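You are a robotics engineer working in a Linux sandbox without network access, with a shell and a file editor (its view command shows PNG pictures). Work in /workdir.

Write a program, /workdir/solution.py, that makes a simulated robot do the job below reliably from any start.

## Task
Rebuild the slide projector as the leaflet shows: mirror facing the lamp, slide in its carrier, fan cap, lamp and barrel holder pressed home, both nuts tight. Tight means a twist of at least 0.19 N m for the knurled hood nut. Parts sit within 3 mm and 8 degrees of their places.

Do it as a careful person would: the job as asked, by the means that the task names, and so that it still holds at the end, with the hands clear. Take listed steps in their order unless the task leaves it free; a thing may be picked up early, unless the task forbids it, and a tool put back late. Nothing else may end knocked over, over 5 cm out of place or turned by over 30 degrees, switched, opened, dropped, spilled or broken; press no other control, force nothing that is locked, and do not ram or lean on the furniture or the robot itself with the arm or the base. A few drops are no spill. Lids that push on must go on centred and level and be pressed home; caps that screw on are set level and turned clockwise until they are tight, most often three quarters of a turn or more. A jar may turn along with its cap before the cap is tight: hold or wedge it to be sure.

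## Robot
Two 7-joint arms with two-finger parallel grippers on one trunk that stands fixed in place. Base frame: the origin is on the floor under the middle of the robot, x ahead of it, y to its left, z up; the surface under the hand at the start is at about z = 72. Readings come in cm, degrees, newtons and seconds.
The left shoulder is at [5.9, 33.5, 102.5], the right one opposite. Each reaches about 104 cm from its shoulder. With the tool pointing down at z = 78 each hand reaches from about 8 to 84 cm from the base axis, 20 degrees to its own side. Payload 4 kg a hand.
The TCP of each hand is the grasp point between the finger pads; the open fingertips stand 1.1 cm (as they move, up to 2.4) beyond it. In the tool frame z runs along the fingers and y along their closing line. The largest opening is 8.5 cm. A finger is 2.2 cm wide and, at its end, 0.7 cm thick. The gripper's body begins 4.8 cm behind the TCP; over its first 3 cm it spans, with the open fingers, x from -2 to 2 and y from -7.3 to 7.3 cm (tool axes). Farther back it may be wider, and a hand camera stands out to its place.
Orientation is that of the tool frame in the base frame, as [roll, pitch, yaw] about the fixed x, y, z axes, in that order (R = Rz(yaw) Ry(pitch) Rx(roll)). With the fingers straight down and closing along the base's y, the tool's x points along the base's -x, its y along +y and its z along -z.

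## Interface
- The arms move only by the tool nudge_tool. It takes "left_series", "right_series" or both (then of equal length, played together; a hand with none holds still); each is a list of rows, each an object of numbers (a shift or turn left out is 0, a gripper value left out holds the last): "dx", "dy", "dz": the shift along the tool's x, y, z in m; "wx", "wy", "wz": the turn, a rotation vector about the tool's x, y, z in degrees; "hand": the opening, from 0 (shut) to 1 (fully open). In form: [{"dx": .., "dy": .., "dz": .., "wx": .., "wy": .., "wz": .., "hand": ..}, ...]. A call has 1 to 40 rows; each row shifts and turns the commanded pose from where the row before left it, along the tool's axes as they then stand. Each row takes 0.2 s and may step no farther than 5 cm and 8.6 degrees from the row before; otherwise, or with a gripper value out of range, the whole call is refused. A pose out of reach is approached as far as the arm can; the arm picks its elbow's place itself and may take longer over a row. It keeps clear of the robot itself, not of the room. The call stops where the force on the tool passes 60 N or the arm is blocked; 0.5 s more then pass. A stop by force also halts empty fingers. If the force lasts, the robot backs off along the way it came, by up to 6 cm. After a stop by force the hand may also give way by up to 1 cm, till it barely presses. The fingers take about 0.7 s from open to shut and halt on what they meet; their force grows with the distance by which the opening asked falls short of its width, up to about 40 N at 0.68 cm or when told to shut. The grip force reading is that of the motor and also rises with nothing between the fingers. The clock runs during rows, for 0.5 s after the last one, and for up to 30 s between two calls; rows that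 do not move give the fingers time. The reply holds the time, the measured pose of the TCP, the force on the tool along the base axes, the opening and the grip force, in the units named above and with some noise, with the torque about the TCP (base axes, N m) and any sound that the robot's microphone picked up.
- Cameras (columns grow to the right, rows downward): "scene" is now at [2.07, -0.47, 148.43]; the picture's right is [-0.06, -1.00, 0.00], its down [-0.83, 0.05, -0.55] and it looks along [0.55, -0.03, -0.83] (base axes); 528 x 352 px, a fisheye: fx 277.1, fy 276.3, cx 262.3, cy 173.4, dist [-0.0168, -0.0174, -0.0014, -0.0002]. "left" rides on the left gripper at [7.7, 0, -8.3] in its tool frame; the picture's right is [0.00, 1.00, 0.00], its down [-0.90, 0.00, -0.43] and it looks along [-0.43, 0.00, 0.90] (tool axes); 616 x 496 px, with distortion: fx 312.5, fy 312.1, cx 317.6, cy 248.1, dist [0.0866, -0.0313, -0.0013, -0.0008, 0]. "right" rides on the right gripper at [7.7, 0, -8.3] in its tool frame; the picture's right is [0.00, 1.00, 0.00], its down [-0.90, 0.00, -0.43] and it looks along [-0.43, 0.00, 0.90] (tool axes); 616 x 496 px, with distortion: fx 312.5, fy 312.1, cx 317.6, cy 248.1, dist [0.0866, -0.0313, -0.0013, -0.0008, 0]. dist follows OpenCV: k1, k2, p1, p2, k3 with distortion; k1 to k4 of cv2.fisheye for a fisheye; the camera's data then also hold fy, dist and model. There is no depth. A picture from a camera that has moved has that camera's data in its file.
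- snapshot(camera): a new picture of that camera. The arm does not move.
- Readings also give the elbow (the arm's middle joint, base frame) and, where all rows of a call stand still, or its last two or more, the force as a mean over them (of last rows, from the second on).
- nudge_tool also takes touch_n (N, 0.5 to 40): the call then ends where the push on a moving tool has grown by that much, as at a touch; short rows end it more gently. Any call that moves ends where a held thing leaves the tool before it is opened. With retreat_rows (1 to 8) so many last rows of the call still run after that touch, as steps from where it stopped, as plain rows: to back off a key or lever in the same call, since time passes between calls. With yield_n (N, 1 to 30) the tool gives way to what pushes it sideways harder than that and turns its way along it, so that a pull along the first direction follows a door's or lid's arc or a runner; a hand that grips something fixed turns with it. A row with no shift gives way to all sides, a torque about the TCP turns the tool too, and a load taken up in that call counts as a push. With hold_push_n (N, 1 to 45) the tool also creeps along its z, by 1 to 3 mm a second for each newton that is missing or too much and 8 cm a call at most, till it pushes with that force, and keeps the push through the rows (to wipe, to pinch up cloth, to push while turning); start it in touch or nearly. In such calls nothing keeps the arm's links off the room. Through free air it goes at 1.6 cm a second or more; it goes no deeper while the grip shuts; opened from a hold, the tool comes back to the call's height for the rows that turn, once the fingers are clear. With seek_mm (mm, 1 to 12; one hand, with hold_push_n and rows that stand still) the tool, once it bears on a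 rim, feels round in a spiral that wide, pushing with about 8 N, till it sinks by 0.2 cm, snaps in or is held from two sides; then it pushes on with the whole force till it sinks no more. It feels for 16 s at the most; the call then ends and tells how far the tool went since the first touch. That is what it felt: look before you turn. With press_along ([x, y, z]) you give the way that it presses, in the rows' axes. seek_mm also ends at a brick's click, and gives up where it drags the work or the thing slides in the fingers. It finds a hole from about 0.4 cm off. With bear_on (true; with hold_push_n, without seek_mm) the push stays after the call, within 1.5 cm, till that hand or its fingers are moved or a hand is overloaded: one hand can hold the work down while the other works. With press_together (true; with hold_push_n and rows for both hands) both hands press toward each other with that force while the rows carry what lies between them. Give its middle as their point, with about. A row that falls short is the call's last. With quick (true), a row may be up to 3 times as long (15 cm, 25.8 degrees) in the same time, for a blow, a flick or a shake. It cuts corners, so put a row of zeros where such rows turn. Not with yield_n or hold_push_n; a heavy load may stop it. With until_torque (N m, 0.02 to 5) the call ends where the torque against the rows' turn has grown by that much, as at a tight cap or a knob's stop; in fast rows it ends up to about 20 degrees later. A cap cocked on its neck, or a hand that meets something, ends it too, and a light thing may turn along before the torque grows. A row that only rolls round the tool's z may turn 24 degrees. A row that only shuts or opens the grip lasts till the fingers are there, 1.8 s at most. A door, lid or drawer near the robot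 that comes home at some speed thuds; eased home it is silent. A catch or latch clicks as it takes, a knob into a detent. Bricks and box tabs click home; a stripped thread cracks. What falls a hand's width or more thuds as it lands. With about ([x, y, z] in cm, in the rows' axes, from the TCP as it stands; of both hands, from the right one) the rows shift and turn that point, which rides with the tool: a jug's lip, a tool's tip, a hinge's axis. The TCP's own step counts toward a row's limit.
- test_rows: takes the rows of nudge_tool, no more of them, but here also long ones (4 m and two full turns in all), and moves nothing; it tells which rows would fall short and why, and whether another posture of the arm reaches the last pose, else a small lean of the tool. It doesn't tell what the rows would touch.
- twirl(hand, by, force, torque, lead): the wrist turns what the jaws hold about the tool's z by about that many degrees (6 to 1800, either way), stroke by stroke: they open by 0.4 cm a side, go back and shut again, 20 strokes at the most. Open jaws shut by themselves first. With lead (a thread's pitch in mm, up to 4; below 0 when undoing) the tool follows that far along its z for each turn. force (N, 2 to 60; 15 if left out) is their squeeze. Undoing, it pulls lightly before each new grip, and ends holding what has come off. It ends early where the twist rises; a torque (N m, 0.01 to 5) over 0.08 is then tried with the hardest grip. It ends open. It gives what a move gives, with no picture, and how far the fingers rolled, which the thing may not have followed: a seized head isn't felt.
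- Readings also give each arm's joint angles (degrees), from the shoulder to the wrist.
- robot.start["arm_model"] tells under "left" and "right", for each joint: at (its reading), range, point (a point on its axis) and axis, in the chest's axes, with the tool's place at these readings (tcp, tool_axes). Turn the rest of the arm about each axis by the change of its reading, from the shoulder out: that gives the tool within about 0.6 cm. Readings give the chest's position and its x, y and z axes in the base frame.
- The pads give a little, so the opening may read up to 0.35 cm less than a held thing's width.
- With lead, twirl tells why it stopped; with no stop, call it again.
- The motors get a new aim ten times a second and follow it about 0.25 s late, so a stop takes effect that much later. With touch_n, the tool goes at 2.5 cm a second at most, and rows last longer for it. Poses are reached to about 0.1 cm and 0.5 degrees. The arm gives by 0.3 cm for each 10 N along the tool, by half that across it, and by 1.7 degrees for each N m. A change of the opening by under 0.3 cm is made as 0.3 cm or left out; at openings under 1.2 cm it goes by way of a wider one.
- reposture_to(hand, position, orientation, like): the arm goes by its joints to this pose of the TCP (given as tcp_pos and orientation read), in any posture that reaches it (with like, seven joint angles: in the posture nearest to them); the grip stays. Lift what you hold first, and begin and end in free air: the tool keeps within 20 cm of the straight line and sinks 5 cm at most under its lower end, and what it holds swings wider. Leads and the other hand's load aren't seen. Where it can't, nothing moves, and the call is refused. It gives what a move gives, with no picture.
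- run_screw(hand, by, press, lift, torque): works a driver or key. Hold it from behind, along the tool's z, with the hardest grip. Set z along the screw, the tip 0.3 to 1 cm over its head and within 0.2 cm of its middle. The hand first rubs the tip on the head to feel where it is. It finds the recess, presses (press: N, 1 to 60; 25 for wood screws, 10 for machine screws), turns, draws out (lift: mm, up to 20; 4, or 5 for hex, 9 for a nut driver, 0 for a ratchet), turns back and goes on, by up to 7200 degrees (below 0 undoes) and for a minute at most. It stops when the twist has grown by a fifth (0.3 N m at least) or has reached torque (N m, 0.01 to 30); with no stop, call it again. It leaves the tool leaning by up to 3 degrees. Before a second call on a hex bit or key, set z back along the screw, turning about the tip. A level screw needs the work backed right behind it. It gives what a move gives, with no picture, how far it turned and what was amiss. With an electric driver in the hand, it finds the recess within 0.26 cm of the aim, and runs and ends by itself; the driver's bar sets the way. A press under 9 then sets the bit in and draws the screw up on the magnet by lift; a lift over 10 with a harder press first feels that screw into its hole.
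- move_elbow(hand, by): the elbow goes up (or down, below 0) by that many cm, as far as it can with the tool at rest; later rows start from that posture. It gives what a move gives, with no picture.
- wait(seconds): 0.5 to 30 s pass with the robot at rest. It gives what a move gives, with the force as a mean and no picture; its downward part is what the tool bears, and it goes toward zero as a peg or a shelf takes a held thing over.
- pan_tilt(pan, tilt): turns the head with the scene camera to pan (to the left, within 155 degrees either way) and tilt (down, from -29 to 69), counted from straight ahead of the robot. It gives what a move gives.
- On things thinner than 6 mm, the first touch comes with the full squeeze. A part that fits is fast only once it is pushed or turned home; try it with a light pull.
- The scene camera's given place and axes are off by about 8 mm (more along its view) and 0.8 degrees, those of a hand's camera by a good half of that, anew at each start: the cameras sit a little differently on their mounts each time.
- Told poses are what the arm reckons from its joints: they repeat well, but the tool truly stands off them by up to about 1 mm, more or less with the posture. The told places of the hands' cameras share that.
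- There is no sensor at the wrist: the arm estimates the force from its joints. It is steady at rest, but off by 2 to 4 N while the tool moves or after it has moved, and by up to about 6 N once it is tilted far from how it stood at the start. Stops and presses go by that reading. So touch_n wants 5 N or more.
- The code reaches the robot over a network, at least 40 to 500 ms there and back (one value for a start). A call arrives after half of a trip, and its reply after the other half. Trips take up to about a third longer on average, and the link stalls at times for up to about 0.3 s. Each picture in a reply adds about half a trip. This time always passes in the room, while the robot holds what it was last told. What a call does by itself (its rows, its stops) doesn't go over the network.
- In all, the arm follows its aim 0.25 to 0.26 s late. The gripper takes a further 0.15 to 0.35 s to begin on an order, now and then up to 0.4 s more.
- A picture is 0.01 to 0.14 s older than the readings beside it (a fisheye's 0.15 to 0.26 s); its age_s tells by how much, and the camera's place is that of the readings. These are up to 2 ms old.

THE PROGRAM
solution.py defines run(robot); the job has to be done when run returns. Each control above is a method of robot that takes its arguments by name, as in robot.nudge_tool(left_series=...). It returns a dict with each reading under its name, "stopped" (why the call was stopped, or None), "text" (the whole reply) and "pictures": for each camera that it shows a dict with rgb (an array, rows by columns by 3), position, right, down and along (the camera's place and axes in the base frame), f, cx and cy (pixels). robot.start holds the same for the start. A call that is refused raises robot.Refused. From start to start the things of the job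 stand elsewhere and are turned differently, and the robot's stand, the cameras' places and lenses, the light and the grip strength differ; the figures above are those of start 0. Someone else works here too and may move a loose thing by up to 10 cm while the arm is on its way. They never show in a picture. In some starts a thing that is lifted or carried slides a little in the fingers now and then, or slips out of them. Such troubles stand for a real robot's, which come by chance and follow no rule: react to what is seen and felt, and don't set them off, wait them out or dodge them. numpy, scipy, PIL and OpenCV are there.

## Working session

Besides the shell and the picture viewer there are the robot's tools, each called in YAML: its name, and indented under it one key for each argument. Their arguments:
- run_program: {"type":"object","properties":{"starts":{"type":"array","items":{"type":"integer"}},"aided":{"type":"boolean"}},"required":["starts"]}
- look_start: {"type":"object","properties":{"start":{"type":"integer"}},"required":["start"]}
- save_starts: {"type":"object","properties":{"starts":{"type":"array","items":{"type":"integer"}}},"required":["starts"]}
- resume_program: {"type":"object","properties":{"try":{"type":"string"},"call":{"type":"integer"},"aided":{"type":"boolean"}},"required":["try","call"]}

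Start 0 reads:
t: 0.0
left_tcp_pos: [49.67, 22.1, 103.98]
left_orientation: [180.0, 0.0, 180.0]
left_contact_force: [0.0, 0.0, 0.0]
left_ft_torque: [0.0, 0.0, 0.0]
left_finger_gap: 8.51
left_grip_force: 0.0
left_joint angles: [-6.8, 23.0, -31.0, 82.2, 11.9, 78.0, 155.3]
left_elbow: [22.01, 35.5, 141.29]
right_tcp_pos: [52.69, -13.28, 99.7]
right_orientation: [180.0, 0.1, 180.0]
right_contact_force: [0.0, 0.0, 0.0]
right_ft_torque: [0.0, 0.0, 0.0]
right_finger_gap: 8.51
right_grip_force: 0.1
right_joint angles: [4.7, 32.6, -31.4, 76.0, 16.9, 75.9, 143.9]
right_elbow: [28.41, -31.8, 138.09]
chest position: [0.01, 0.01, 102.48]
chest axes: [[1.0, 0.0, 0.0], [0.0, 1.0, 0.0], [0.0, 0.0, 1.0]]
head pan, tilt: [-3.5, 56.4]
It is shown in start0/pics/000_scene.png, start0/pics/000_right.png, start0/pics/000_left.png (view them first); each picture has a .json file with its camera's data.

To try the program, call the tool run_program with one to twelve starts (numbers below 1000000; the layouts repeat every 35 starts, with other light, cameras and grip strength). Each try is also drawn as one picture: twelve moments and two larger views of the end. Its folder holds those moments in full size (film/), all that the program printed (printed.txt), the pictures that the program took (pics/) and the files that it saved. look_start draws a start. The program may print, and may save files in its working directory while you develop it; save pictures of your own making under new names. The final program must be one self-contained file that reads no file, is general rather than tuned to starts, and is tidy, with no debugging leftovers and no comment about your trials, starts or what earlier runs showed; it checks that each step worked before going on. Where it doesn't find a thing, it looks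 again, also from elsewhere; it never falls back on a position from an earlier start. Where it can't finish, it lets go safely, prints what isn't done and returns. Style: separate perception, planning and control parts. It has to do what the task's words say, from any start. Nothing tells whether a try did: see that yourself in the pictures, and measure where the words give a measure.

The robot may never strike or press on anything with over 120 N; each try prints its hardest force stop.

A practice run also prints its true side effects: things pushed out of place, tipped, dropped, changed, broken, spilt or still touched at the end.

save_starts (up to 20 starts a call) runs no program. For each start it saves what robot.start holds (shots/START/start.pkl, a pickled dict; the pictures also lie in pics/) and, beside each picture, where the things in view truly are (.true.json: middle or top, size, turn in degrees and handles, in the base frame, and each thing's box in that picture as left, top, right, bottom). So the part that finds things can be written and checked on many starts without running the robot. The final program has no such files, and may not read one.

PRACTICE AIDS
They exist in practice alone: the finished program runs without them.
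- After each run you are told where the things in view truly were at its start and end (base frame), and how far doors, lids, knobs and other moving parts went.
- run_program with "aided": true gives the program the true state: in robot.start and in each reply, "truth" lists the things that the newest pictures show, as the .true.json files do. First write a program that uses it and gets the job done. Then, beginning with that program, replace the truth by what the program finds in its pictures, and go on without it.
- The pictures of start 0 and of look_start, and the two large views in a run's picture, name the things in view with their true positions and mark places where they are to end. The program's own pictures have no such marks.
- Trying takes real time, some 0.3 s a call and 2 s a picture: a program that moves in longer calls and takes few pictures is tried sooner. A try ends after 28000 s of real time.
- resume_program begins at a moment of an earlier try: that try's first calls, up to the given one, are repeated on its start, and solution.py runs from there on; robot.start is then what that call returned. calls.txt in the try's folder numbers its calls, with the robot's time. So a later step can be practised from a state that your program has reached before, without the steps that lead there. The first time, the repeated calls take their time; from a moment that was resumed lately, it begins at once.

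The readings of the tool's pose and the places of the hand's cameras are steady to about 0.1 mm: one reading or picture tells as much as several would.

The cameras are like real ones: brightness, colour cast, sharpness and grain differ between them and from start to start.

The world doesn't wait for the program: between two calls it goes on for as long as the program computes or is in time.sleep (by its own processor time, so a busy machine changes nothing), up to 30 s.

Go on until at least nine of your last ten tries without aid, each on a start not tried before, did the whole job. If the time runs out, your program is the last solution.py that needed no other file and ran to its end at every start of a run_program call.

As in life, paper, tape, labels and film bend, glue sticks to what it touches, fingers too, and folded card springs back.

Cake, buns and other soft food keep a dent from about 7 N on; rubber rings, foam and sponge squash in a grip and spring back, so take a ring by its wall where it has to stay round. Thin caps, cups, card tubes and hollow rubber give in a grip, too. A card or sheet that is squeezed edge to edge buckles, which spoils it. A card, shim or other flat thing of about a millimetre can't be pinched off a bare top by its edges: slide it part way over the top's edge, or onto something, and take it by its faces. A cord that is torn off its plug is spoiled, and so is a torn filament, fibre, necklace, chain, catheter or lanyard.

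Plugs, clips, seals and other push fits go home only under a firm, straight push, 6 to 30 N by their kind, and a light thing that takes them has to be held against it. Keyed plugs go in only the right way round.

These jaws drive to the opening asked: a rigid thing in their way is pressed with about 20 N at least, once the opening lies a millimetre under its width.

```bash
cd /workdir; ls -laR . | head -50; cat start0/pics/*.json; nproc; free -g; python3 -c "import cv2, numpy, scipy; print(cv2.__version__, numpy.__version__, scipy.__version__)"
```

```text
.:
total 16
drwxr-xr-x  4 agent agent 4096 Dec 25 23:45 .
drwxr-xr-x 22 root  root  4096 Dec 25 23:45 ..
drwxr-xr-x  2 agent agent 4096 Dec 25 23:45 pics
drwxr-xr-x  3 agent agent 4096 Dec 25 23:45 start0

./pics:
total 8
drwxr-xr-x 2 agent agent 4096 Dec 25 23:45 .
drwxr-xr-x 4 agent agent 4096 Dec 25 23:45 ..

./start0:
total 12
drwxr-xr-x 3 agent agent 4096 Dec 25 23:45 .
drwxr-xr-x 4 agent agent 4096 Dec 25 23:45 ..
drwxr-xr-x 2 agent agent 4096 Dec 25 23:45 pics

./start0/pics:
total 1212
drwxr-xr-x 2 agent agent   4096 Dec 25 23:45 .
drwxr-xr-x 3 agent agent   4096 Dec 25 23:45 ..
-rw-r--r-- 1 agent agent    269 Jan  1  1970 000_left.json
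-rw-r--r-- 1 agent agent 444439 Jan  1  1970 000_left.png
-rw-r--r-- 1 agent agent    274 Jan  1  1970 000_right.json
-rw-r--r-- 1 agent agent 460493 Jan  1  1970 000_right.png
-rw-r--r-- 1 agent agent    275 Jan  1  1970 000_scene.json
-rw-r--r-- 1 agent agent 309113 Jan  1  1970 000_scene.png
{"position": [41.97, 22.06, 112.2], "right": [-0.0003, 1.0, 0.0006], "down": [0.9029, 0.0, 0.4298], "along": [0.4298, 0.0007, -0.9029], "f": 312.5, "cx": 317.6, "cy": 248.1, "fy": 312.1, "dist": [0.0866, -0.0313, -0.0013, -0.0008, 0], "model": "radial", "age_s": 0.033}{"position": [44.93, -13.25, 108.05], "right": [0.0003, 1.0, 0.0004], "down": [0.9026, -0.0004, 0.4306], "along": [0.4306, 0.0003, -0.9026], "f": 312.5, "cx": 317.6, "cy": 248.1, "fy": 312.1, "dist": [0.0866, -0.0313, -0.0013, -0.0008, 0], "model": "radial", "age_s": 0.048}{"position": [2.07, -0.47, 148.43], "right": [-0.0608, -0.9982, 0.0], "down": [-0.8313, 0.0506, -0.5536], "along": [0.5525, -0.0336, -0.8328], "f": 277.1, "cx": 262.3, "cy": 173.4, "fy": 276.3, "dist": [-0.0168, -0.0174, -0.0014, -0.0002], "model": "fisheye", "age_s": 0.221}2
               total        used        free      shared  buff/cache   available
Mem:               3           0           3           0           0           3
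Swap:              0           0           0
4.12.0 2.3.5 1.16.1
```

View /workdir/start0/pics/000_scene.png

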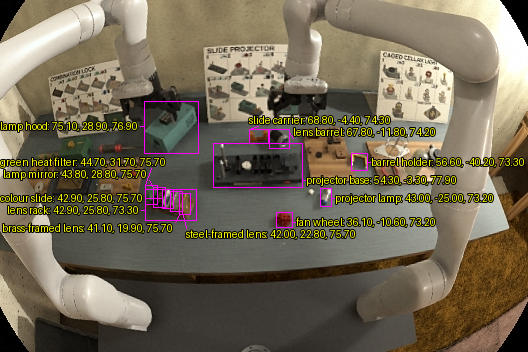

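View /workdir/start0/pics/000_right.png

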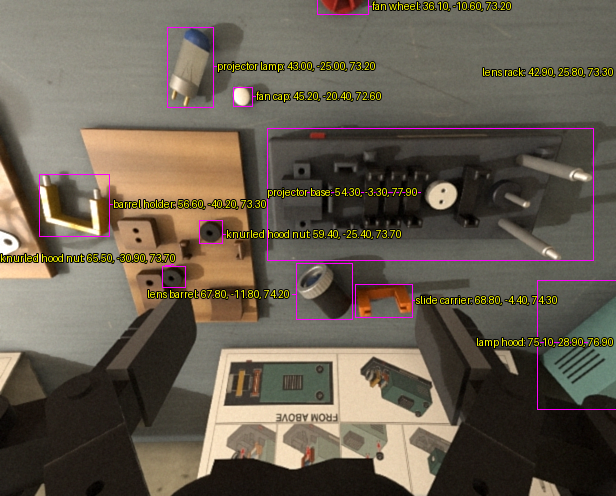

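View /workdir/start0/pics/000_left.png

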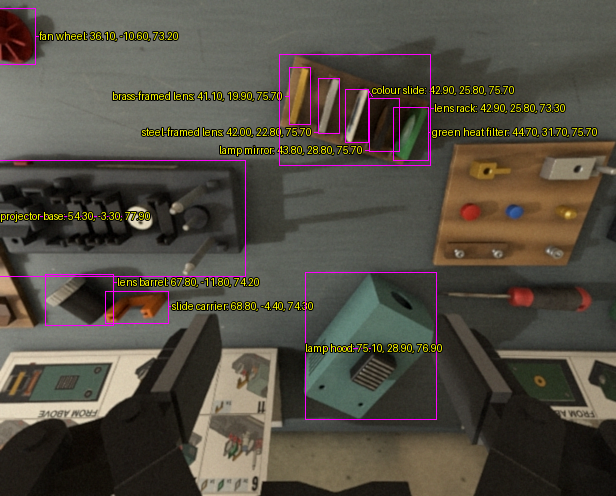

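save_starts:
  starts: [0,1,2,3,4,5,6,7,8,9,10,11,12,13,14,15,16,17,18,19]

```text
shots/0: start.pkl, pics/000_scene.true.json, pics/000_right.true.json, pics/000_left.true.json
shots/1: start.pkl, pics/000_scene.true.json, pics/000_right.true.json, pics/000_left.true.json
shots/2: start.pkl, pics/000_scene.true.json, pics/000_right.true.json, pics/000_left.true.json
shots/3: start.pkl, pics/000_scene.true.json, pics/000_right.true.json, pics/000_left.true.json
shots/4: start.pkl, pics/000_scene.true.json, pics/000_right.true.json, pics/000_left.true.json
shots/5: start.pkl, pics/000_scene.true.json, pics/000_right.true.json, pics/000_left.true.json
shots/6: start.pkl, pics/000_scene.true.json, pics/000_right.true.json, pics/000_left.true.json
shots/7: start.pkl, pics/000_scene.true.json, pics/000_right.true.json, pics/000_left.true.json
shots/8: start.pkl, pics/000_scene.true.json, pics/000_right.true.json, pics/000_left.true.json
shots/9: start.pkl, pics/000_scene.true.json, pics/000_right.true.json, pics/000_left.true.json
shots/10: start.pkl, pics/000_scene.true.json, pics/000_right.true.json, pics/000_left.true.json
shots/11: start.pkl, pics/000_scene.true.json, pics/000_right.true.json, pics/000_left.true.json
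shots/12: start.pkl, pics/000_scene.true.json, pics/000_right.true.json, pics/000_left.true.json
shots/13: start.pkl, pics/000_scene.true.json, pics/000_right.true.json, pics/000_left.true.json
shots/14: start.pkl, pics/000_scene.true.json, pics/000_right.true.json, pics/000_left.true.json
shots/15: start.pkl, pics/000_scene.true.json, pics/000_right.true.json, pics/000_left.true.json
shots/16: start.pkl, pics/000_scene.true.json, pics/000_right.true.json, pics/000_left.true.json
shots/17: start.pkl, pics/000_scene.true.json, pics/000_right.true.json, pics/000_left.true.json
shots/18: start.pkl, pics/000_scene.true.json, pics/000_right.true.json, pics/000_left.true.json
shots/19: start.pkl, pics/000_scene.true.json, pics/000_right.true.json, pics/000_left.true.json
```

look_start:
  start: 1

```text
t: 0.0
left_tcp_pos: [44.79, 30.79, 107.78]
left_orientation: [180.0, 0.0, -180.0]
left_contact_force: [0.0, 0.0, 0.0]
left_ft_torque: [0.0, 0.0, 0.0]
left_finger_gap: 8.51
left_grip_force: 0.1
left_joint angles: [-47.2, 39.7, -95.1, 87.0, 39.7, 95.6, 135.1]
left_elbow: [23.0, 53.2, 135.29]
right_tcp_pos: [44.94, -9.59, 107.41]
right_orientation: [180.0, -0.1, -180.0]
right_contact_force: [0.0, 0.0, 0.0]
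right_ft_torque: [0.0, 0.0, 0.0]
right_finger_gap: 8.51
right_grip_force: 0.0
right_joint angles: [15.8, 21.5, -22.9, 76.4, 8.2, 83.8, 141.9]
right_elbow: [20.79, -29.38, 141.7]
chest position: [0.01, 0.0, 102.48]
chest axes: [[1.0, 0.0, 0.0], [0.0, 1.0, 0.0], [0.0, 0.0, 1.0]]
head pan, tilt: [-5.7, 68.8]
pictures: runs/002_start1/pics/000_scene.png, runs/002_start1/pics/000_right.png, runs/002_start1/pics/000_left.png
```

```bash
cd /workdir; cat shots/0/pics/000_scene.true.json; echo; cat shots/0/pics/000_right.true.json; echo;  cat shots/0/pics/000_left.true.json; echo; python3 -c "
import pickle
s=pickle.load(open('shots/0/start.pkl','rb'))
for k,v in s.items():
    if k=='pictures':
        for c,p in v.items(): print(c,{a:(b if a!='rgb' else b.shape) for a,b in p.items()})
    else: print(k,':',v)
"
```

```text
{"time_s": 0.0, "things": [{"name": "lamp mirror", "centre": [43.8, 28.8, 75.7], "size": [0.6, 5.0, 5.0], "yaw": -107.0, "tilt": 0, "foot_top_z": [73.2, 78.2], "box": [153, 187, 165, 207]}, {"name": "brass-framed lens", "centre": [41.1, 19.9, 75.7], "size": [0.6, 5.0, 5.0], "yaw": -107.0, "tilt": 0, "foot_top_z": [73.2, 78.2], "box": [179, 193, 190, 214]}, {"name": "green heat filter", "centre": [44.7, 31.7, 75.7], "size": [0.6, 5.0, 5.0], "yaw": -107.0, "tilt": 0, "foot_top_z": [73.2, 78.2], "box": [145, 185, 157, 204]}, {"name": "steel-framed lens", "centre": [42.0, 22.8, 75.7], "size": [0.6, 5.0, 5.0], "yaw": -107.0, "tilt": 0, "foot_top_z": [73.2, 78.2], "box": [170, 191, 182, 211]}, {"name": "fan wheel", "centre": [36.1, -10.6, 73.2], "size": [4.8, 4.8, 2.4], "yaw": -65.0, "tilt": 0, "foot_top_z": [72.0, 74.4], "box": [276, 212, 292, 227]}, {"name": "slide carrier", "centre": [68.8, -4.4, 74.3], "size": [1.4, 6.4, 4.6], "yaw": -172.0, "tilt": 0, "foot_top_z":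 [72.0, 76.6], "box": [249, 129, 268, 143]}, {"name": "colour slide", "centre": [42.9, 25.8, 75.7], "size": [0.3, 5.0, 5.0], "yaw": -107.0, "tilt": 0, "foot_top_z": [73.2, 78.2], "box": [162, 189, 173, 208]}, {"name": "lens barrel", "centre": [67.8, -11.8, 74.2], "size": [6.2, 4.7, 4.7], "yaw": -144.0, "tilt": 127, "foot_top_z": [70.7, 77.7], "box": [269, 129, 289, 148]}, {"name": "lamp hood", "centre": [75.1, 28.9, 76.9], "size": [18.9, 9.8, 9.9], "yaw": 149.0, "tilt": 0, "foot_top_z": [72.0, 81.9], "box": [144, 101, 198, 153]}, {"name": "fan cap", "centre": [45.2, -20.4, 72.6], "size": [1.6, 1.6, 1.2], "yaw": -110.0, "tilt": 0, "foot_top_z": [72.0, 73.2]}, {"name": "projector lamp", "centre": [43.0, -25.0, 73.2], "size": [2.4, 2.4, 6.6], "yaw": 151.0, "tilt": 91, "foot_top_z": [71.9, 74.4], "box": [320, 188, 331, 206]}, {"name": "barrel holder", "centre": [56.6, -40.2, 73.3], "size": [1.4, 6.4, 5.5], "yaw": -90.0, "tilt": 92, "foot_top_z": [72.0, 74.5], "box": [351, 153, 367, 170]}, {"name": "knurled hood nut", "centre": [65.5, -30.9, 73.7], "size": [2.4, 2.4, 1.5], "yaw": 98.0, "tilt": 0, "foot_top_z": [73.0, 74.5]}, {"name": "knurled hood nut", "centre": [59.4, -25.4, 73.7], "size": [2.4, 2.4, 1.5], "yaw": -86.0, "tilt": 0, "foot_top_z": [73.0, 74.5]}, {"name": "projector base", "centre": [54.3, -3.3, 77.9], "size": [29.5, 11.6, 11.8], "yaw": -90.0, "tilt": 0, "foot_top_z": [72.0, 83.7], "box": [213, 143, 302, 187]}, {"name": "lens rack", "centre": [42.9, 25.8, 73.3], "size": [15.6, 7.2, 2.6], "yaw": -107.0, "tilt": 0, "foot_top_z": [72.0, 74.6], "box": [145, 189, 196, 220]}]}
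{"time_s": 0.0, "things": [{"name": "lamp mirror", "centre": [43.8, 28.8, 75.7], "size": [0.6, 5.0, 5.0], "yaw": -107.0, "tilt": 0, "foot_top_z": [73.2, 78.2]}, {"name": "brass-framed lens", "centre": [41.1, 19.9, 75.7], "size": [0.6, 5.0, 5.0], "yaw": -107.0, "tilt": 0, "foot_top_z": [73.2, 78.2]}, {"name": "green heat filter", "centre": [44.7, 31.7, 75.7], "size": [0.6, 5.0, 5.0], "yaw": -107.0, "tilt": 0, "foot_top_z": [73.2, 78.2]}, {"name": "steel-framed lens", "centre": [42.0, 22.8, 75.7], "size": [0.6, 5.0, 5.0], "yaw": -107.0, "tilt": 0, "foot_top_z": [73.2, 78.2]}, {"name": "fan wheel", "centre": [36.1, -10.6, 73.2], "size": [4.8, 4.8, 2.4], "yaw": -65.0, "tilt": 0, "foot_top_z": [72.0, 74.4], "box": [317, -8, 368, 14]}, {"name": "slide carrier", "centre": [68.8, -4.4, 74.3], "size": [1.4, 6.4, 4.6], "yaw": -172.0, "tilt": 0, "foot_top_z": [72.0, 76.6], "box": [355, 284, 412, 317]}, {"name": "colour slide", "centre": [42.9, 25.8, 75.7], "size": [0.3, 5.0, 5.0], "yaw": -107.0, "tilt": 0, "foot_top_z": [73.2, 78.2]}, {"name": "lens barrel", "centre": [67.8, -11.8, 74.2], "size": [6.2, 4.7, 4.7], "yaw": -144.0, "tilt": 127, "foot_top_z": [70.7, 77.7], "box": [296, 263, 352, 319]}, {"name": "lamp hood", "centre": [75.1, 28.9, 76.9], "size": [18.9, 9.8, 9.9], "yaw": 149.0, "tilt": 0, "foot_top_z": [72.0, 81.9], "box": [537, 280, 637, 409]}, {"name": "fan cap", "centre": [45.2, -20.4, 72.6], "size": [1.6, 1.6, 1.2], "yaw": -110.0, "tilt": 0, "foot_top_z": [72.0, 73.2], "box": [233, 87, 252, 106]}, {"name": "projector lamp", "centre": [43.0, -25.0, 73.2], "size": [2.4, 2.4, 6.6], "yaw": 151.0, "tilt": 91, "foot_top_z": [71.9, 74.4], "box": [167, 27, 213, 107]}, {"name": "barrel holder", "centre": [56.6, -40.2, 73.3], "size": [1.4, 6.4, 5.5], "yaw": -90.0, "tilt": 92, "foot_top_z":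 [72.0, 74.5], "box": [39, 174, 109, 236]}, {"name": "knurled hood nut", "centre": [65.5, -30.9, 73.7], "size": [2.4, 2.4, 1.5], "yaw": 98.0, "tilt": 0, "foot_top_z": [73.0, 74.5], "box": [162, 266, 185, 287]}, {"name": "knurled hood nut", "centre": [59.4, -25.4, 73.7], "size": [2.4, 2.4, 1.5], "yaw": -86.0, "tilt": 0, "foot_top_z": [73.0, 74.5], "box": [199, 220, 222, 243]}, {"name": "projector base", "centre": [54.3, -3.3, 77.9], "size": [29.5, 11.6, 11.8], "yaw": -90.0, "tilt": 0, "foot_top_z": [72.0, 83.7], "box": [267, 128, 593, 260]}, {"name": "lens rack", "centre": [42.9, 25.8, 73.3], "size": [15.6, 7.2, 2.6], "yaw": -107.0, "tilt": 0, "foot_top_z": [72.0, 74.6], "box": [625, 58, 638, 83]}]}
{"time_s": 0.0, "things": [{"name": "lamp mirror", "centre": [43.8, 28.8, 75.7], "size": [0.6, 5.0, 5.0], "yaw": -107.0, "tilt": 0, "foot_top_z": [73.2, 78.2], "box": [369, 98, 399, 151]}, {"name": "brass-framed lens", "centre": [41.1, 19.9, 75.7], "size": [0.6, 5.0, 5.0], "yaw": -107.0, "tilt": 0, "foot_top_z": [73.2, 78.2], "box": [289, 67, 310, 124]}, {"name": "green heat filter", "centre": [44.7, 31.7, 75.7], "size": [0.6, 5.0, 5.0], "yaw": -107.0, "tilt": 0, "foot_top_z": [73.2, 78.2], "box": [393, 107, 428, 160]}, {"name": "steel-framed lens", "centre": [42.0, 22.8, 75.7], "size": [0.6, 5.0, 5.0], "yaw": -107.0, "tilt": 0, "foot_top_z": [73.2, 78.2], "box": [318, 78, 339, 133]}, {"name": "fan wheel", "centre": [36.1, -10.6, 73.2], "size": [4.8, 4.8, 2.4], "yaw": -65.0, "tilt": 0, "foot_top_z": [72.0, 74.4], "box": [-4, 8, 35, 64]}, {"name": "slide carrier", "centre": [68.8, -4.4, 74.3], "size": [1.4, 6.4, 4.6], "yaw": -172.0, "tilt": 0, "foot_top_z": [72.0, 76.6], "box": [105, 291, 168, 323]}, {"name": "colour slide", "centre": [42.9, 25.8, 75.7], "size": [0.3, 5.0, 5.0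], "yaw": -107.0, "tilt": 0, "foot_top_z": [73.2, 78.2], "box": [345, 89, 368, 142]}, {"name": "lens barrel", "centre": [67.8, -11.8, 74.2], "size": [6.2, 4.7, 4.7], "yaw": -144.0, "tilt": 127, "foot_top_z": [70.7, 77.7], "box": [45, 274, 113, 325]}, {"name": "lamp hood", "centre": [75.1, 28.9, 76.9], "size": [18.9, 9.8, 9.9], "yaw": 149.0, "tilt": 0, "foot_top_z": [72.0, 81.9], "box": [305, 272, 436, 419]}, {"name": "fan cap", "centre": [45.2, -20.4, 72.6], "size": [1.6, 1.6, 1.2], "yaw": -110.0, "tilt": 0, "foot_top_z": [72.0, 73.2]}, {"name": "projector lamp", "centre": [43.0, -25.0, 73.2], "size": [2.4, 2.4, 6.6], "yaw": 151.0, "tilt": 91, "foot_top_z": [71.9, 74.4]}, {"name": "barrel holder", "centre": [56.6, -40.2, 73.3], "size": [1.4, 6.4, 5.5], "yaw": -90.0, "tilt": 92, "foot_top_z": [72.0, 74.5]}, {"name": "knurled hood nut", "centre": [65.5, -30.9, 73.7], "size": [2.4, 2.4, 1.5], "yaw": 98.0, "tilt": 0, "foot_top_z": [73.0, 74.5]}, {"name": "knurled hood nut", "centre": [59.4, -25.4, 73.7], "size": [2.4, 2.4, 1.5], "yaw": -86.0, "tilt": 0, "foot_top_z": [73.0, 74.5]}, {"name": "projector base", "centre": [54.3, -3.3, 77.9], "size": [29.5, 11.6, 11.8], "yaw": -90.0, "tilt": 0, "foot_top_z": [72.0, 83.7], "box": [-3, 160, 245, 276]}, {"name": "lens rack", "centre": [42.9, 25.8, 73.3], "size": [15.6, 7.2, 2.6], "yaw": -107.0, "tilt": 0, "foot_top_z": [72.0, 74.6], "box": [279, 54, 430, 165]}]}
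stopped : None
text : t: 0.0
left_tcp_pos: [49.67, 22.1, 103.98]
left_orientation: [180.0, 0.0, 180.0]
left_contact_force: [0.0, 0.0, 0.0]
left_ft_torque: [0.0, 0.0, 0.0]
left_finger_gap: 8.51
left_grip_force: 0.0
left_joint angles: [-6.8, 23.0, -31.0, 82.2, 11.9, 78.0, 155.3]
left_elbow: [22.01, 35.5, 141.29]
right_tcp_pos: [52.69, -13.28, 99.7]
right_orientation: [180.0, 0.1, 180.0]
right_contact_force: [0.0, 0.0, 0.0]
right_ft_torque: [0.0, 0.0, 0.0]
right_finger_gap: 8.51
right_grip_force: 0.1
right_joint angles: [4.7, 32.6, -31.4, 76.0, 16.9, 75.9, 143.9]
right_elbow: [28.41, -31.8, 138.09]
chest position: [0.01, 0.01, 102.48]
chest axes: [[1.0, 0.0, 0.0], [0.0, 1.0, 0.0], [0.0, 0.0, 1.0]]
head pan, tilt: [-3.5, 56.4]
t : 0.0
left_tcp_pos : [49.67, 22.1, 103.98]
left_orientation : [180.0, 0.0, 180.0]
left_contact_force : [0.0, 0.0, 0.0]
left_ft_torque : [0.0, 0.0, 0.0]
left_finger_gap : 8.51
left_grip_force : 0.0
left_joint angles : [-6.8, 23.0, -31.0, 82.2, 11.9, 78.0, 155.3]
left_elbow : [22.01, 35.5, 141.29]
right_tcp_pos : [52.69, -13.28, 99.7]
right_orientation : [180.0, 0.1, 180.0]
right_contact_force : [0.0, 0.0, 0.0]
right_ft_torque : [0.0, 0.0, 0.0]
right_finger_gap : 8.51
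right_grip_force : 0.1
right_joint angles : [4.7, 32.6, -31.4, 76.0, 16.9, 75.9, 143.9]
right_elbow : [28.41, -31.8, 138.09]
chest position : [0.01, 0.01, 102.48]
chest axes : [[1.0, 0.0, 0.0], [0.0, 1.0, 0.0], [0.0, 0.0, 1.0]]
head pan, tilt : [-3.5, 56.4]
scene {'position': array([  2.07,  -0.47, 148.43]), 'right': array([-0.0608, -0.9982,  0.    ]), 'down': array([-0.8313,  0.0506, -0.5536]), 'along': array([ 0.5525, -0.0336, -0.8328]), 'f': 277.1, 'cx': 262.3, 'cy': 173.4, 'fy': 276.3, 'dist': array([-0.0168, -0.0174, -0.0014, -0.0002]), 'model': 'fisheye', 'age_s': 0.221, 'rgb': (352, 528, 3)}
right {'position': array([ 44.93, -13.25, 108.05]), 'right': array([3.e-04, 1.e+00, 4.e-04]), 'down': array([ 9.026e-01, -4.000e-04,  4.306e-01]), 'along': array([ 4.306e-01,  3.000e-04, -9.026e-01]), 'f': 312.5, 'cx': 317.6, 'cy': 248.1, 'fy': 312.1, 'dist': array([ 0.0866, -0.0313, -0.0013, -0.0008,  0.    ]), 'model': 'radial', 'age_s': 0.048, 'rgb': (496, 616, 3)}
left {'position': array([ 41.97,  22.06, 112.2 ]), 'right': array([-3.e-04,  1.e+00,  6.e-04]), 'down': array([0.9029, 0.    , 0.4298]), 'along': array([ 4.298e-01,  7.000e-04, -9.029e-01]), 'f': 312.5, 'cx': 317.6, 'cy': 248.1, 'fy': 312.1, 'dist': array([ 0.0866, -0.0313, -0.0013, -0.0008,  0.    ]), 'model': 'radial', 'age_s': 0.033, 'rgb': (496, 616, 3)}
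arm_model : {'left': {'at': [-6.79, 23.04, -31.03, 82.24, 11.91, 78.01, 155.3], 'range': [[-175.0, 175.0], [-126.0, 126.0], [-175.0, 175.0], [2.0, 145.0], [-175.0, 175.0], [-117.0, 117.0], [-175.0, 175.0]], 'point': [[6.0, 33.0, -12.84], [5.94, 33.53, 0.0], [14.04, 35.14, 19.36], [21.98, 35.54, 38.85], [40.26, 26.44, 34.64], [49.67, 22.1, 32.44], [49.66, 22.09, 15.7]], 'axis': [[0.0, 0.0, -1.0], [-0.1183, 0.993, 0.0], [0.3886, 0.0463, 0.9203], [0.3697, 0.907, -0.2017], [0.8887, -0.4085, -0.2079], [0.4177, 0.9086, 0.0001], [-0.0001, 0.0001, -1.0]], 'slides': [False, False, False, False, False, False, False], 'tcp': [49.66, 22.09, 1.49], 'tool_axes': [[-1.0, -0.0001, 0.0001], [-0.0001, 1.0, 0.0001], [-0.0001, 0.0001, -1.0]]}, 'right': {'at': [4.69, 32.61, -31.43, 76.03, 16.87, 75.9, 143.85], 'range': [[-175.0, 175.0], [-126.0, 126.0], [-175.0, 175.0], [2.0, 145.0], [-175.0, 175.0], [-117.0, 117.0], [-175.0, 175.0]], 'point': [[6.0, -33.0, -12.84], [6.04, -33.54, 0.0], [17.39, -33.24, 17.72], [28.37, -31.8, 35.62], [44.38, -19.36, 30.74], [52.67, -13.28, 28.17], [52.67, -13.27, 11.42]], 'axis': [[0.0, 0.0, 1.0], [-0.0818, 0.9967, 0.0], [-0.5371, -0.0441, -0.8424], [-0.5075, 0.8145, 0.281], [-0.7835, -0.572, 0.2429], [-0.5897, 0.8076, -0.0005], [-0.001, -0.0001, 1.0]], 'slides': [False, False, False, False, False, False, False], 'tcp': [52.69, -13.27, -2.78], 'tool_axes': [[-1.0, 0.0002, -0.001], [0.0002, 1.0, 0.0001], [0.001, 0.0001, -1.0]]}}
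```

save_starts:
  starts: [20,21,22,23,24,25,26,27,28,29,30,31,32,33,34]

```text
shots/20: start.pkl, pics/000_scene.true.json, pics/000_right.true.json, pics/000_left.true.json
shots/21: start.pkl, pics/000_scene.true.json, pics/000_right.true.json, pics/000_left.true.json
shots/22: start.pkl, pics/000_scene.true.json, pics/000_right.true.json, pics/000_left.true.json
shots/23: start.pkl, pics/000_scene.true.json, pics/000_right.true.json, pics/000_left.true.json
shots/24: start.pkl, pics/000_scene.true.json, pics/000_right.true.json, pics/000_left.true.json
shots/25: start.pkl, pics/000_scene.true.json, pics/000_right.true.json, pics/000_left.true.json
shots/26: start.pkl, pics/000_scene.true.json, pics/000_right.true.json, pics/000_left.true.json
shots/27: start.pkl, pics/000_scene.true.json, pics/000_right.true.json, pics/000_left.true.json
shots/28: start.pkl, pics/000_scene.true.json, pics/000_right.true.json, pics/000_left.true.json
shots/29: start.pkl, pics/000_scene.true.json, pics/000_right.true.json, pics/000_left.true.json
shots/30: start.pkl, pics/000_scene.true.json, pics/000_right.true.json, pics/000_left.true.json
shots/31: start.pkl, pics/000_scene.true.json, pics/000_right.true.json, pics/000_left.true.json
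shots/32: start.pkl, pics/000_scene.true.json, pics/000_right.true.json, pics/000_left.true.json
shots/33: start.pkl, pics/000_scene.true.json, pics/000_right.true.json, pics/000_left.true.json
shots/34: start.pkl, pics/000_scene.true.json, pics/000_right.true.json, pics/000_left.true.json
```

View /workdir/runs/002_start1/pics/000_scene.png

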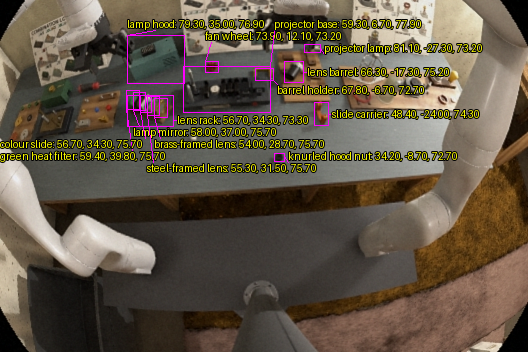

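```bash
cd /workdir; mkdir -p dev; cat > dev/tab.py <<'E'
import json,glob,collections
T=collections.defaultdict(list)
for s in range(35):
    seen={}
    for c in ['scene','right','left']:
        for t in json.load(open(f'shots/{s}/pics/000_{c}.true.json'))['things']:
            seen[(t['name'],tuple(t['centre']))]=t
    for (n,c),t in seen.items(): T[n].append((s,t))
for n,l in T.items():
    print('==',n,len(l))
    for s,t in l: print(' ',s,t['centre'],t['size'],t['yaw'],t['tilt'],t['foot_top_z'],{k:v for k,v in t.items() if k not in('name','centre','size','yaw','tilt','foot_top_z','box')} or '')
E
python3 dev/tab.py > dev/tab.txt; grep == dev/tab.txt; for n in "projector base" "lens rack" "lamp hood" "lens barrel" "barrel holder"; do awk -v n="== $n" 'index($0,"==")==1{p=(index($0,n)==1)} p' dev/tab.txt; done
```

```text
== lamp mirror 35
== brass-framed lens 35
== green heat filter 35
== steel-framed lens 35
== fan wheel 35
== slide carrier 35
== colour slide 35
== lens barrel 35
== lamp hood 35
== fan cap 35
== projector lamp 35
== barrel holder 35
== knurled hood nut 66
== projector base 20
== lens rack 22
== lock lever 18
== post cap 4
== lock cover screw 3
== projector parts board 7
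== projector base 20
  0 [54.3, -3.3, 77.9] [29.5, 11.6, 11.8] -90.0 0 [72.0, 83.7] 
  1 [59.3, 6.7, 77.9] [29.5, 11.6, 11.8] -90.0 0 [72.0, 83.7] 
  3 [59.3, 6.8, 77.9] [29.5, 11.6, 11.8] -90.0 0 [72.0, 83.7] 
  6 [64.3, -8.2, 77.9] [29.5, 11.6, 11.8] -90.0 0 [72.0, 83.7] 
  8 [54.3, -3.3, 77.9] [29.5, 11.6, 11.8] -90.0 0 [72.0, 83.7] 
  9 [59.3, 1.8, 77.9] [29.5, 11.6, 11.8] -90.0 0 [72.0, 83.7] 
  10 [59.3, 1.7, 77.9] [29.5, 11.6, 11.8] -90.0 0 [72.0, 83.7] 
  11 [54.3, -8.2, 77.9] [29.5, 11.6, 11.8] -90.0 0 [72.0, 83.7] 
  12 [54.3, 1.8, 77.9] [29.5, 11.6, 11.8] -90.0 0 [72.0, 83.7] 
  13 [59.3, 1.7, 77.9] [29.5, 11.6, 11.8] -90.0 0 [72.0, 83.7] 
  14 [54.3, -8.2, 77.9] [29.5, 11.6, 11.8] -90.0 0 [72.0, 83.7] 
  17 [54.3, -3.2, 77.9] [29.5, 11.6, 11.8] -90.0 0 [72.0, 83.7] 
  20 [54.3, -3.2, 77.9] [29.5, 11.6, 11.8] -90.0 0 [72.0, 83.7] 
  22 [59.3, -8.2, 77.9] [29.5, 11.6, 11.8] -90.0 0 [72.0, 83.7] 
  24 [54.3, -3.3, 77.9] [29.5, 11.6, 11.8] -90.0 0 [72.0, 83.7] 
  25 [54.3, -3.2, 77.9] [29.5, 11.6, 11.8] -90.0 0 [72.0, 83.7] 
  26 [59.3, 1.8, 77.9] [29.5, 11.6, 11.8] -90.0 0 [72.0, 83.7] 
  28 [59.3, -13.2, 77.9] [29.5, 11.6, 11.8] -90.0 0 [72.0, 83.7] 
  29 [54.3, -13.2, 77.9] [29.5, 11.6, 11.8] -90.0 0 [72.0, 83.7] 
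  34 [54.3, -13.2, 77.9] [29.5, 11.6, 11.8] -90.0 0 [72.0, 83.7] 
== lens rack 22
  0 [42.9, 25.8, 73.3] [15.6, 7.2, 2.6] -107.0 0 [72.0, 74.6] 
  1 [56.7, 34.3, 73.3] [15.6, 7.2, 2.6] -116.0 0 [72.0, 74.6] 
  2 [51.1, 20.1, 73.3] [15.6, 7.2, 2.6] -85.0 0 [72.0, 74.6] 
  3 [52.2, 37.3, 73.3] [15.6, 7.2, 2.6] -106.0 0 [72.0, 74.6] 
  4 [49.7, 35.5, 73.3] [15.6, 7.2, 2.6] -120.0 0 [72.0, 74.6] 
  6 [56.8, 17.4, 73.3] [15.6, 7.2, 2.6] -83.0 0 [72.0, 74.6] 
  7 [54.3, 35.1, 73.3] [15.6, 7.2, 2.6] -101.0 0 [72.0, 74.6] 
  8 [51.8, 24.4, 73.3] [15.6, 7.2, 2.6] -75.0 0 [72.0, 74.6] 
  11 [52.5, 20.5, 73.3] [15.6, 7.2, 2.6] -111.0 0 [72.0, 74.6] 
  13 [54.2, 30.3, 73.3] [15.6, 7.2, 2.6] -111.0 0 [72.0, 74.6] 
  16 [45.3, 12.7, 73.3] [15.6, 7.2, 2.6] -107.0 0 [72.0, 74.6] 
  18 [51.5, 29.0, 73.3] [15.6, 7.2, 2.6] -75.0 0 [72.0, 74.6] 
  19 [46.1, 13.2, 73.3] [15.6, 7.2, 2.6] -90.0 0 [72.0, 74.6] 
  20 [45.4, 24.1, 73.3] [15.6, 7.2, 2.6] -67.0 0 [72.0, 74.6] 
  21 [42.3, 31.6, 73.3] [15.6, 7.2, 2.6] -87.0 0 [72.0, 74.6] 
  22 [57.3, 19.4, 73.3] [15.6, 7.2, 2.6] -66.0 0 [72.0, 74.6] 
  23 [49.2, 37.8, 73.3] [15.6, 7.2, 2.6] -98.0 0 [72.0, 74.6] 
  26 [56.4, 26.1, 73.3] [15.6, 7.2, 2.6] -86.0 0 [72.0, 74.6] 
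  28 [58.0, 16.4, 73.3] [15.6, 7.2, 2.6] -90.0 0 [72.0, 74.6] 
  30 [56.0, 25.8, 73.3] [15.6, 7.2, 2.6] -97.0 0 [72.0, 74.6] 
  31 [59.3, 29.0, 73.3] [15.6, 7.2, 2.6] -124.0 0 [72.0, 74.6] 
  33 [51.2, 27.6, 73.3] [15.6, 7.2, 2.6] -89.0 0 [72.0, 74.6] 
== lamp hood 35
  0 [75.1, 28.9, 76.9] [18.9, 9.8, 9.9] 149.0 0 [72.0, 81.9] 
  1 [79.3, 35.0, 76.9] [18.9, 9.8, 9.9] 109.0 0 [72.0, 81.9] 
  2 [75.6, 19.9, 76.9] [18.9, 9.8, 9.9] 62.0 0 [72.0, 81.9] 
  3 [73.3, 17.7, 76.9] [18.9, 9.8, 9.9] 98.0 0 [72.0, 81.9] 
  4 [74.3, 30.3, 76.9] [18.9, 9.8, 9.9] 106.0 0 [72.0, 81.9] 
  5 [67.3, 25.3, 76.9] [18.9, 9.8, 9.9] -91.0 0 [72.0, 81.9] 
  6 [92.5, 20.8, 76.9] [18.9, 9.8, 9.9] -15.0 0 [72.0, 81.9] 
  7 [73.0, 39.2, 76.9] [18.9, 9.8, 9.9] 5.0 0 [72.0, 81.9] 
  8 [68.0, 15.7, 76.9] [18.9, 9.8, 9.9] 99.0 0 [72.0, 81.9] 
  9 [71.9, 31.0, 76.9] [18.9, 9.8, 9.9] -92.0 0 [72.0, 81.9] 
  10 [71.5, 30.5, 76.9] [18.9, 9.8, 9.9] -81.0 0 [72.0, 81.9] 
  11 [65.1, 21.5, 76.9] [18.9, 9.8, 9.9] -90.0 0 [72.0, 81.9] 
  12 [74.3, 30.7, 76.9] [18.9, 9.8, 9.9] -143.0 0 [72.0, 81.9] 
  13 [74.2, 27.8, 76.9] [18.9, 9.8, 9.9] -82.0 0 [72.0, 81.9] 
  14 [75.0, 18.9, 76.9] [18.9, 9.8, 9.9] -177.0 0 [72.0, 81.9] 
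  15 [77.6, 21.0, 76.9] [18.9, 9.8, 9.9] 59.0 0 [72.0, 81.9] 
  16 [73.9, 18.4, 76.9] [18.9, 9.8, 9.9] -13.0 0 [72.0, 81.9] 
  17 [71.4, 25.4, 76.9] [18.9, 9.8, 9.9] -175.0 0 [72.0, 81.9] 
  18 [75.0, 34.3, 76.9] [18.9, 9.8, 9.9] -4.0 0 [72.0, 81.9] 
  19 [83.2, 19.8, 76.9] [18.9, 9.8, 9.9] -53.0 0 [72.0, 81.9] 
  20 [68.9, 18.0, 76.9] [18.9, 9.8, 9.9] -89.0 0 [72.0, 81.9] 
  21 [70.3, 28.4, 76.9] [18.9, 9.8, 9.9] 98.0 0 [72.0, 81.9] 
  22 [73.9, 13.1, 76.9] [18.9, 9.8, 9.9] -94.0 0 [72.0, 81.9] 
  23 [69.0, 34.7, 76.9] [18.9, 9.8, 9.9] -68.0 0 [72.0, 81.9] 
  24 [75.9, 24.8, 76.9] [18.9, 9.8, 9.9] -137.0 0 [72.0, 81.9] 
  25 [66.8, 23.9, 76.9] [18.9, 9.8, 9.9] -84.0 0 [72.0, 81.9] 
  26 [73.0, 17.1, 76.9] [18.9, 9.8, 9.9] -89.0 0 [72.0, 81.9] 
  27 [71.1, 27.1, 76.9] [18.9, 9.8, 9.9] -87.0 0 [72.0, 81.9] 
  28 [73.8, 10.3, 76.9] [18.9, 9.8, 9.9] -86.0 0 [72.0, 81.9] 
  29 [71.9, 18.2, 76.9] [18.9, 9.8, 9.9] 166.0 0 [72.0, 81.9] 
  30 [75.2, 25.1, 76.9] [18.9, 9.8, 9.9] -157.0 0 [72.0, 81.9] 
  31 [74.6, 22.5, 76.9] [18.9, 9.8, 9.9] -91.0 0 [72.0, 81.9] 
  32 [80.4, 26.8, 76.9] [18.9, 9.8, 9.9] -172.0 0 [72.0, 81.9] 
  33 [76.0, 27.4, 76.9] [18.9, 9.8, 9.9] -83.0 0 [72.0, 81.9] 
  34 [67.2, 16.7, 76.9] [18.9, 9.8, 9.9] 94.0 0 [72.0, 81.9] 
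== lens barrel 35
  0 [67.8, -11.8, 74.2] [6.2, 4.7, 4.7] -144.0 127 [70.7, 77.7] 
  1 [66.3, -17.3, 75.2] [6.2, 4.7, 4.7] -35.0 4 [72.6, 77.8] 
  2 [75.8, -30.8, 75.6] [6.2, 4.7, 4.7] -96.0 3 [73.1, 78.1] 
  3 [57.0, -20.9, 75.2] [6.2, 4.7, 4.7] -152.0 4 [72.6, 77.8] 
  4 [74.4, 6.9, 74.2] [6.2, 4.7, 4.7] -50.0 25 [70.9, 77.6] 
  5 [43.6, -7.5, 74.2] [6.2, 4.7, 4.7] -175.0 15 [71.1, 77.3] 
  6 [78.2, -5.9, 74.2] [6.2, 4.7, 4.7] -39.0 13 [71.2, 77.2] 
  7 [65.8, -4.9, 74.2] [6.2, 4.7, 4.7] -82.0 20 [71.0, 77.4] 
  8 [44.9, -19.6, 74.2] [6.2, 4.7, 4.7] -126.0 13 [71.2, 77.3] 
  9 [50.5, -23.1, 74.2] [6.2, 4.7, 4.7] -120.0 4 [71.6, 76.8] 
  10 [71.2, 1.0, 74.2] [6.2, 4.7, 4.7] -36.0 5 [71.5, 76.9] 
  11 [78.5, -44.8, 74.2] [6.2, 4.7, 4.7] -5.0 15 [71.1, 77.2] 
  12 [52.6, -35.6, 74.2] [6.2, 4.7, 4.7] 4.0 13 [71.2, 77.2] 
  13 [60.9, -20.3, 75.2] [6.2, 4.7, 4.7] 1.0 4 [72.6, 77.8] 
  14 [79.8, -37.1, 74.2] [6.2, 4.7, 4.7] -171.0 6 [71.5, 76.9] 
  15 [69.6, -15.4, 74.2] [6.2, 4.7, 4.7] -8.0 13 [71.2, 77.3] 
  16 [62.3, -34.7, 75.2] [6.2, 4.7, 4.7] 9.0 4 [72.6, 77.8] 
  17 [67.3, -14.1, 74.2] [6.2, 4.7, 4.7] 102.0 13 [71.2, 77.2] 
  18 [70.2, 11.8, 74.2] [6.2, 4.7, 4.7] -79.0 15 [71.1, 77.3] 
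  19 [70.3, -44.1, 74.7] [6.2, 4.7, 4.7] 80.0 20 [71.2, 78.3] 
  20 [64.6, -40.4, 74.2] [6.2, 4.7, 4.7] -30.0 15 [71.1, 77.2] 
  21 [64.4, -15.7, 75.2] [6.2, 4.7, 4.7] -179.0 32 [71.8, 78.7] 
  22 [49.5, -27.6, 74.2] [6.2, 4.7, 4.7] 159.0 5 [71.5, 76.9] 
  23 [66.3, 9.0, 74.2] [6.2, 4.7, 4.7] -130.0 13 [71.2, 77.3] 
  24 [68.3, -2.4, 74.2] [6.2, 4.7, 4.7] 125.0 4 [71.6, 76.8] 
  25 [53.3, -24.5, 75.2] [6.2, 4.7, 4.7] -144.0 4 [72.6, 77.8] 
  26 [68.8, -36.3, 74.2] [6.2, 4.7, 4.7] -128.0 75 [71.1, 77.2] 
  27 [76.5, -20.9, 74.2] [6.2, 4.7, 4.7] 102.0 73 [71.1, 77.4] 
  28 [49.6, -48.7, 74.2] [6.2, 4.7, 4.7] -72.0 18 [71.0, 77.4] 
  29 [49.6, -33.3, 75.0] [6.2, 4.7, 4.7] 175.0 7 [72.3, 77.6] 
  30 [43.3, -32.1, 74.2] [6.2, 4.7, 4.7] -80.0 39 [70.7, 77.7] 
  31 [71.2, 9.5, 74.2] [6.2, 4.7, 4.7] -1.0 34 [70.7, 77.7] 
  32 [80.0, 2.5, 74.2] [6.2, 4.7, 4.7] -75.0 24 [70.9, 77.5] 
  33 [77.9, 7.9, 74.2] [6.2, 4.7, 4.7] 149.0 15 [71.2, 77.3] 
  34 [46.6, -51.6, 74.2] [6.2, 4.7, 4.7] -24.0 92 [71.6, 76.9] 
== barrel holder 35
  0 [56.6, -40.2, 73.3] [1.4, 6.4, 5.5] -90.0 92 [72.0, 74.5] 
  1 [67.8, -6.7, 72.7] [1.4, 6.4, 5.5] -4.0 90 [72.0, 73.4] 
  2 [69.6, -44.4, 73.5] [1.4, 6.4, 5.5] -65.0 108 [72.0, 75.0] 
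  3 [75.7, 2.2, 72.7] [1.4, 6.4, 5.5] 97.0 90 [72.0, 73.4] 
  4 [77.8, -17.5, 73.7] [1.4, 6.4, 5.5] 27.0 88 [72.0, 75.4] 
  5 [72.5, -14.2, 72.7] [1.4, 6.4, 5.5] 156.0 90 [72.0, 73.4] 
  6 [69.8, -47.3, 72.7] [1.4, 6.4, 5.5] -110.0 90 [72.0, 73.4] 
  7 [55.9, -16.8, 73.7] [1.4, 6.4, 5.5] 25.0 90 [73.0, 74.4] 
  8 [50.4, -37.4, 73.4] [1.4, 6.4, 5.5] -121.0 90 [72.0, 74.8] 
  9 [83.2, -31.2, 72.7] [1.4, 6.4, 5.5] 105.0 90 [72.0, 73.4] 
  10 [70.4, -34.3, 73.5] [1.4, 6.4, 5.5] -44.0 108 [72.0, 75.0] 
  11 [74.6, -29.8, 73.1] [1.4, 6.4, 5.5] -105.0 98 [72.0, 74.1] 
  12 [71.9, -1.5, 72.7] [1.4, 6.4, 5.5] 143.0 90 [72.0, 73.4] 
  13 [64.8, -33.4, 73.3] [1.4, 6.4, 5.5] -88.0 90 [72.0, 74.6] 
  14 [66.7, -17.2, 72.7] [1.4, 6.4, 5.5] -56.0 90 [72.0, 73.4] 
  15 [71.3, -29.7, 75.7] [1.4, 6.4, 5.5] 81.0 0 [73.0, 78.5] 
  16 [53.0, -45.4, 73.7] [1.4, 6.4, 5.5] 85.0 90 [73.0, 74.4] 
  17 [43.9, -24.8, 72.7] [1.4, 6.4, 5.5] -170.0 90 [72.0, 73.4] 
  18 [43.6, -14.8, 72.7] [1.4, 6.4, 5.5] -88.0 90 [72.0, 73.4] 
  19 [72.7, -15.0, 72.7] [1.4, 6.4, 5.5] -46.0 90 [72.0, 73.4] 
  20 [42.4, -38.8, 72.7] [1.4, 6.4, 5.5] 35.0 90 [72.0, 73.4] 
  21 [46.1, -14.5, 73.3] [1.4, 6.4, 5.5] -164.0 90 [72.0, 74.5] 
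  22 [72.8, -47.9, 72.7] [1.4, 6.4, 5.5] 129.0 90 [72.0, 73.4] 
  23 [73.7, 4.4, 72.7] [1.4, 6.4, 5.5] -148.0 90 [72.0, 73.4] 
  24 [57.3, -25.4, 73.7] [1.4, 6.4, 5.5] -13.0 90 [73.0, 74.4] 
  25 [74.8, -5.2, 72.7] [1.4, 6.4, 5.5] 12.0 90 [72.0, 73.4] 
  26 [62.6, -22.3, 73.7] [1.4, 6.4, 5.5] -9.0 90 [73.0, 74.4] 
  27 [63.0, -35.1, 73.2] [1.4, 6.4, 5.5] -90.0 81 [71.8, 74.5] 
  28 [72.7, -43.7, 73.7] [1.4, 6.4, 5.5] -152.0 90 [73.0, 74.4] 
  29 [49.3, -50.6, 72.7] [1.4, 6.4, 5.5] -24.0 90 [72.0, 73.4] 
  30 [73.8, -2.6, 72.7] [1.4, 6.4, 5.5] -88.0 90 [72.0, 73.4] 
  31 [76.5, -11.3, 73.3] [1.4, 6.4, 5.5] 134.0 104 [72.0, 74.6] 
  32 [83.4, -40.5, 73.3] [1.4, 6.4, 5.5] -2.0 94 [72.0, 74.6] 
  33 [79.3, -2.4, 72.7] [1.4, 6.4, 5.5] 25.0 90 [72.0, 73.4] 
  34 [72.6, -50.1, 72.7] [1.4, 6.4, 5.5] 97.0 90 [72.0, 73.4] 
```

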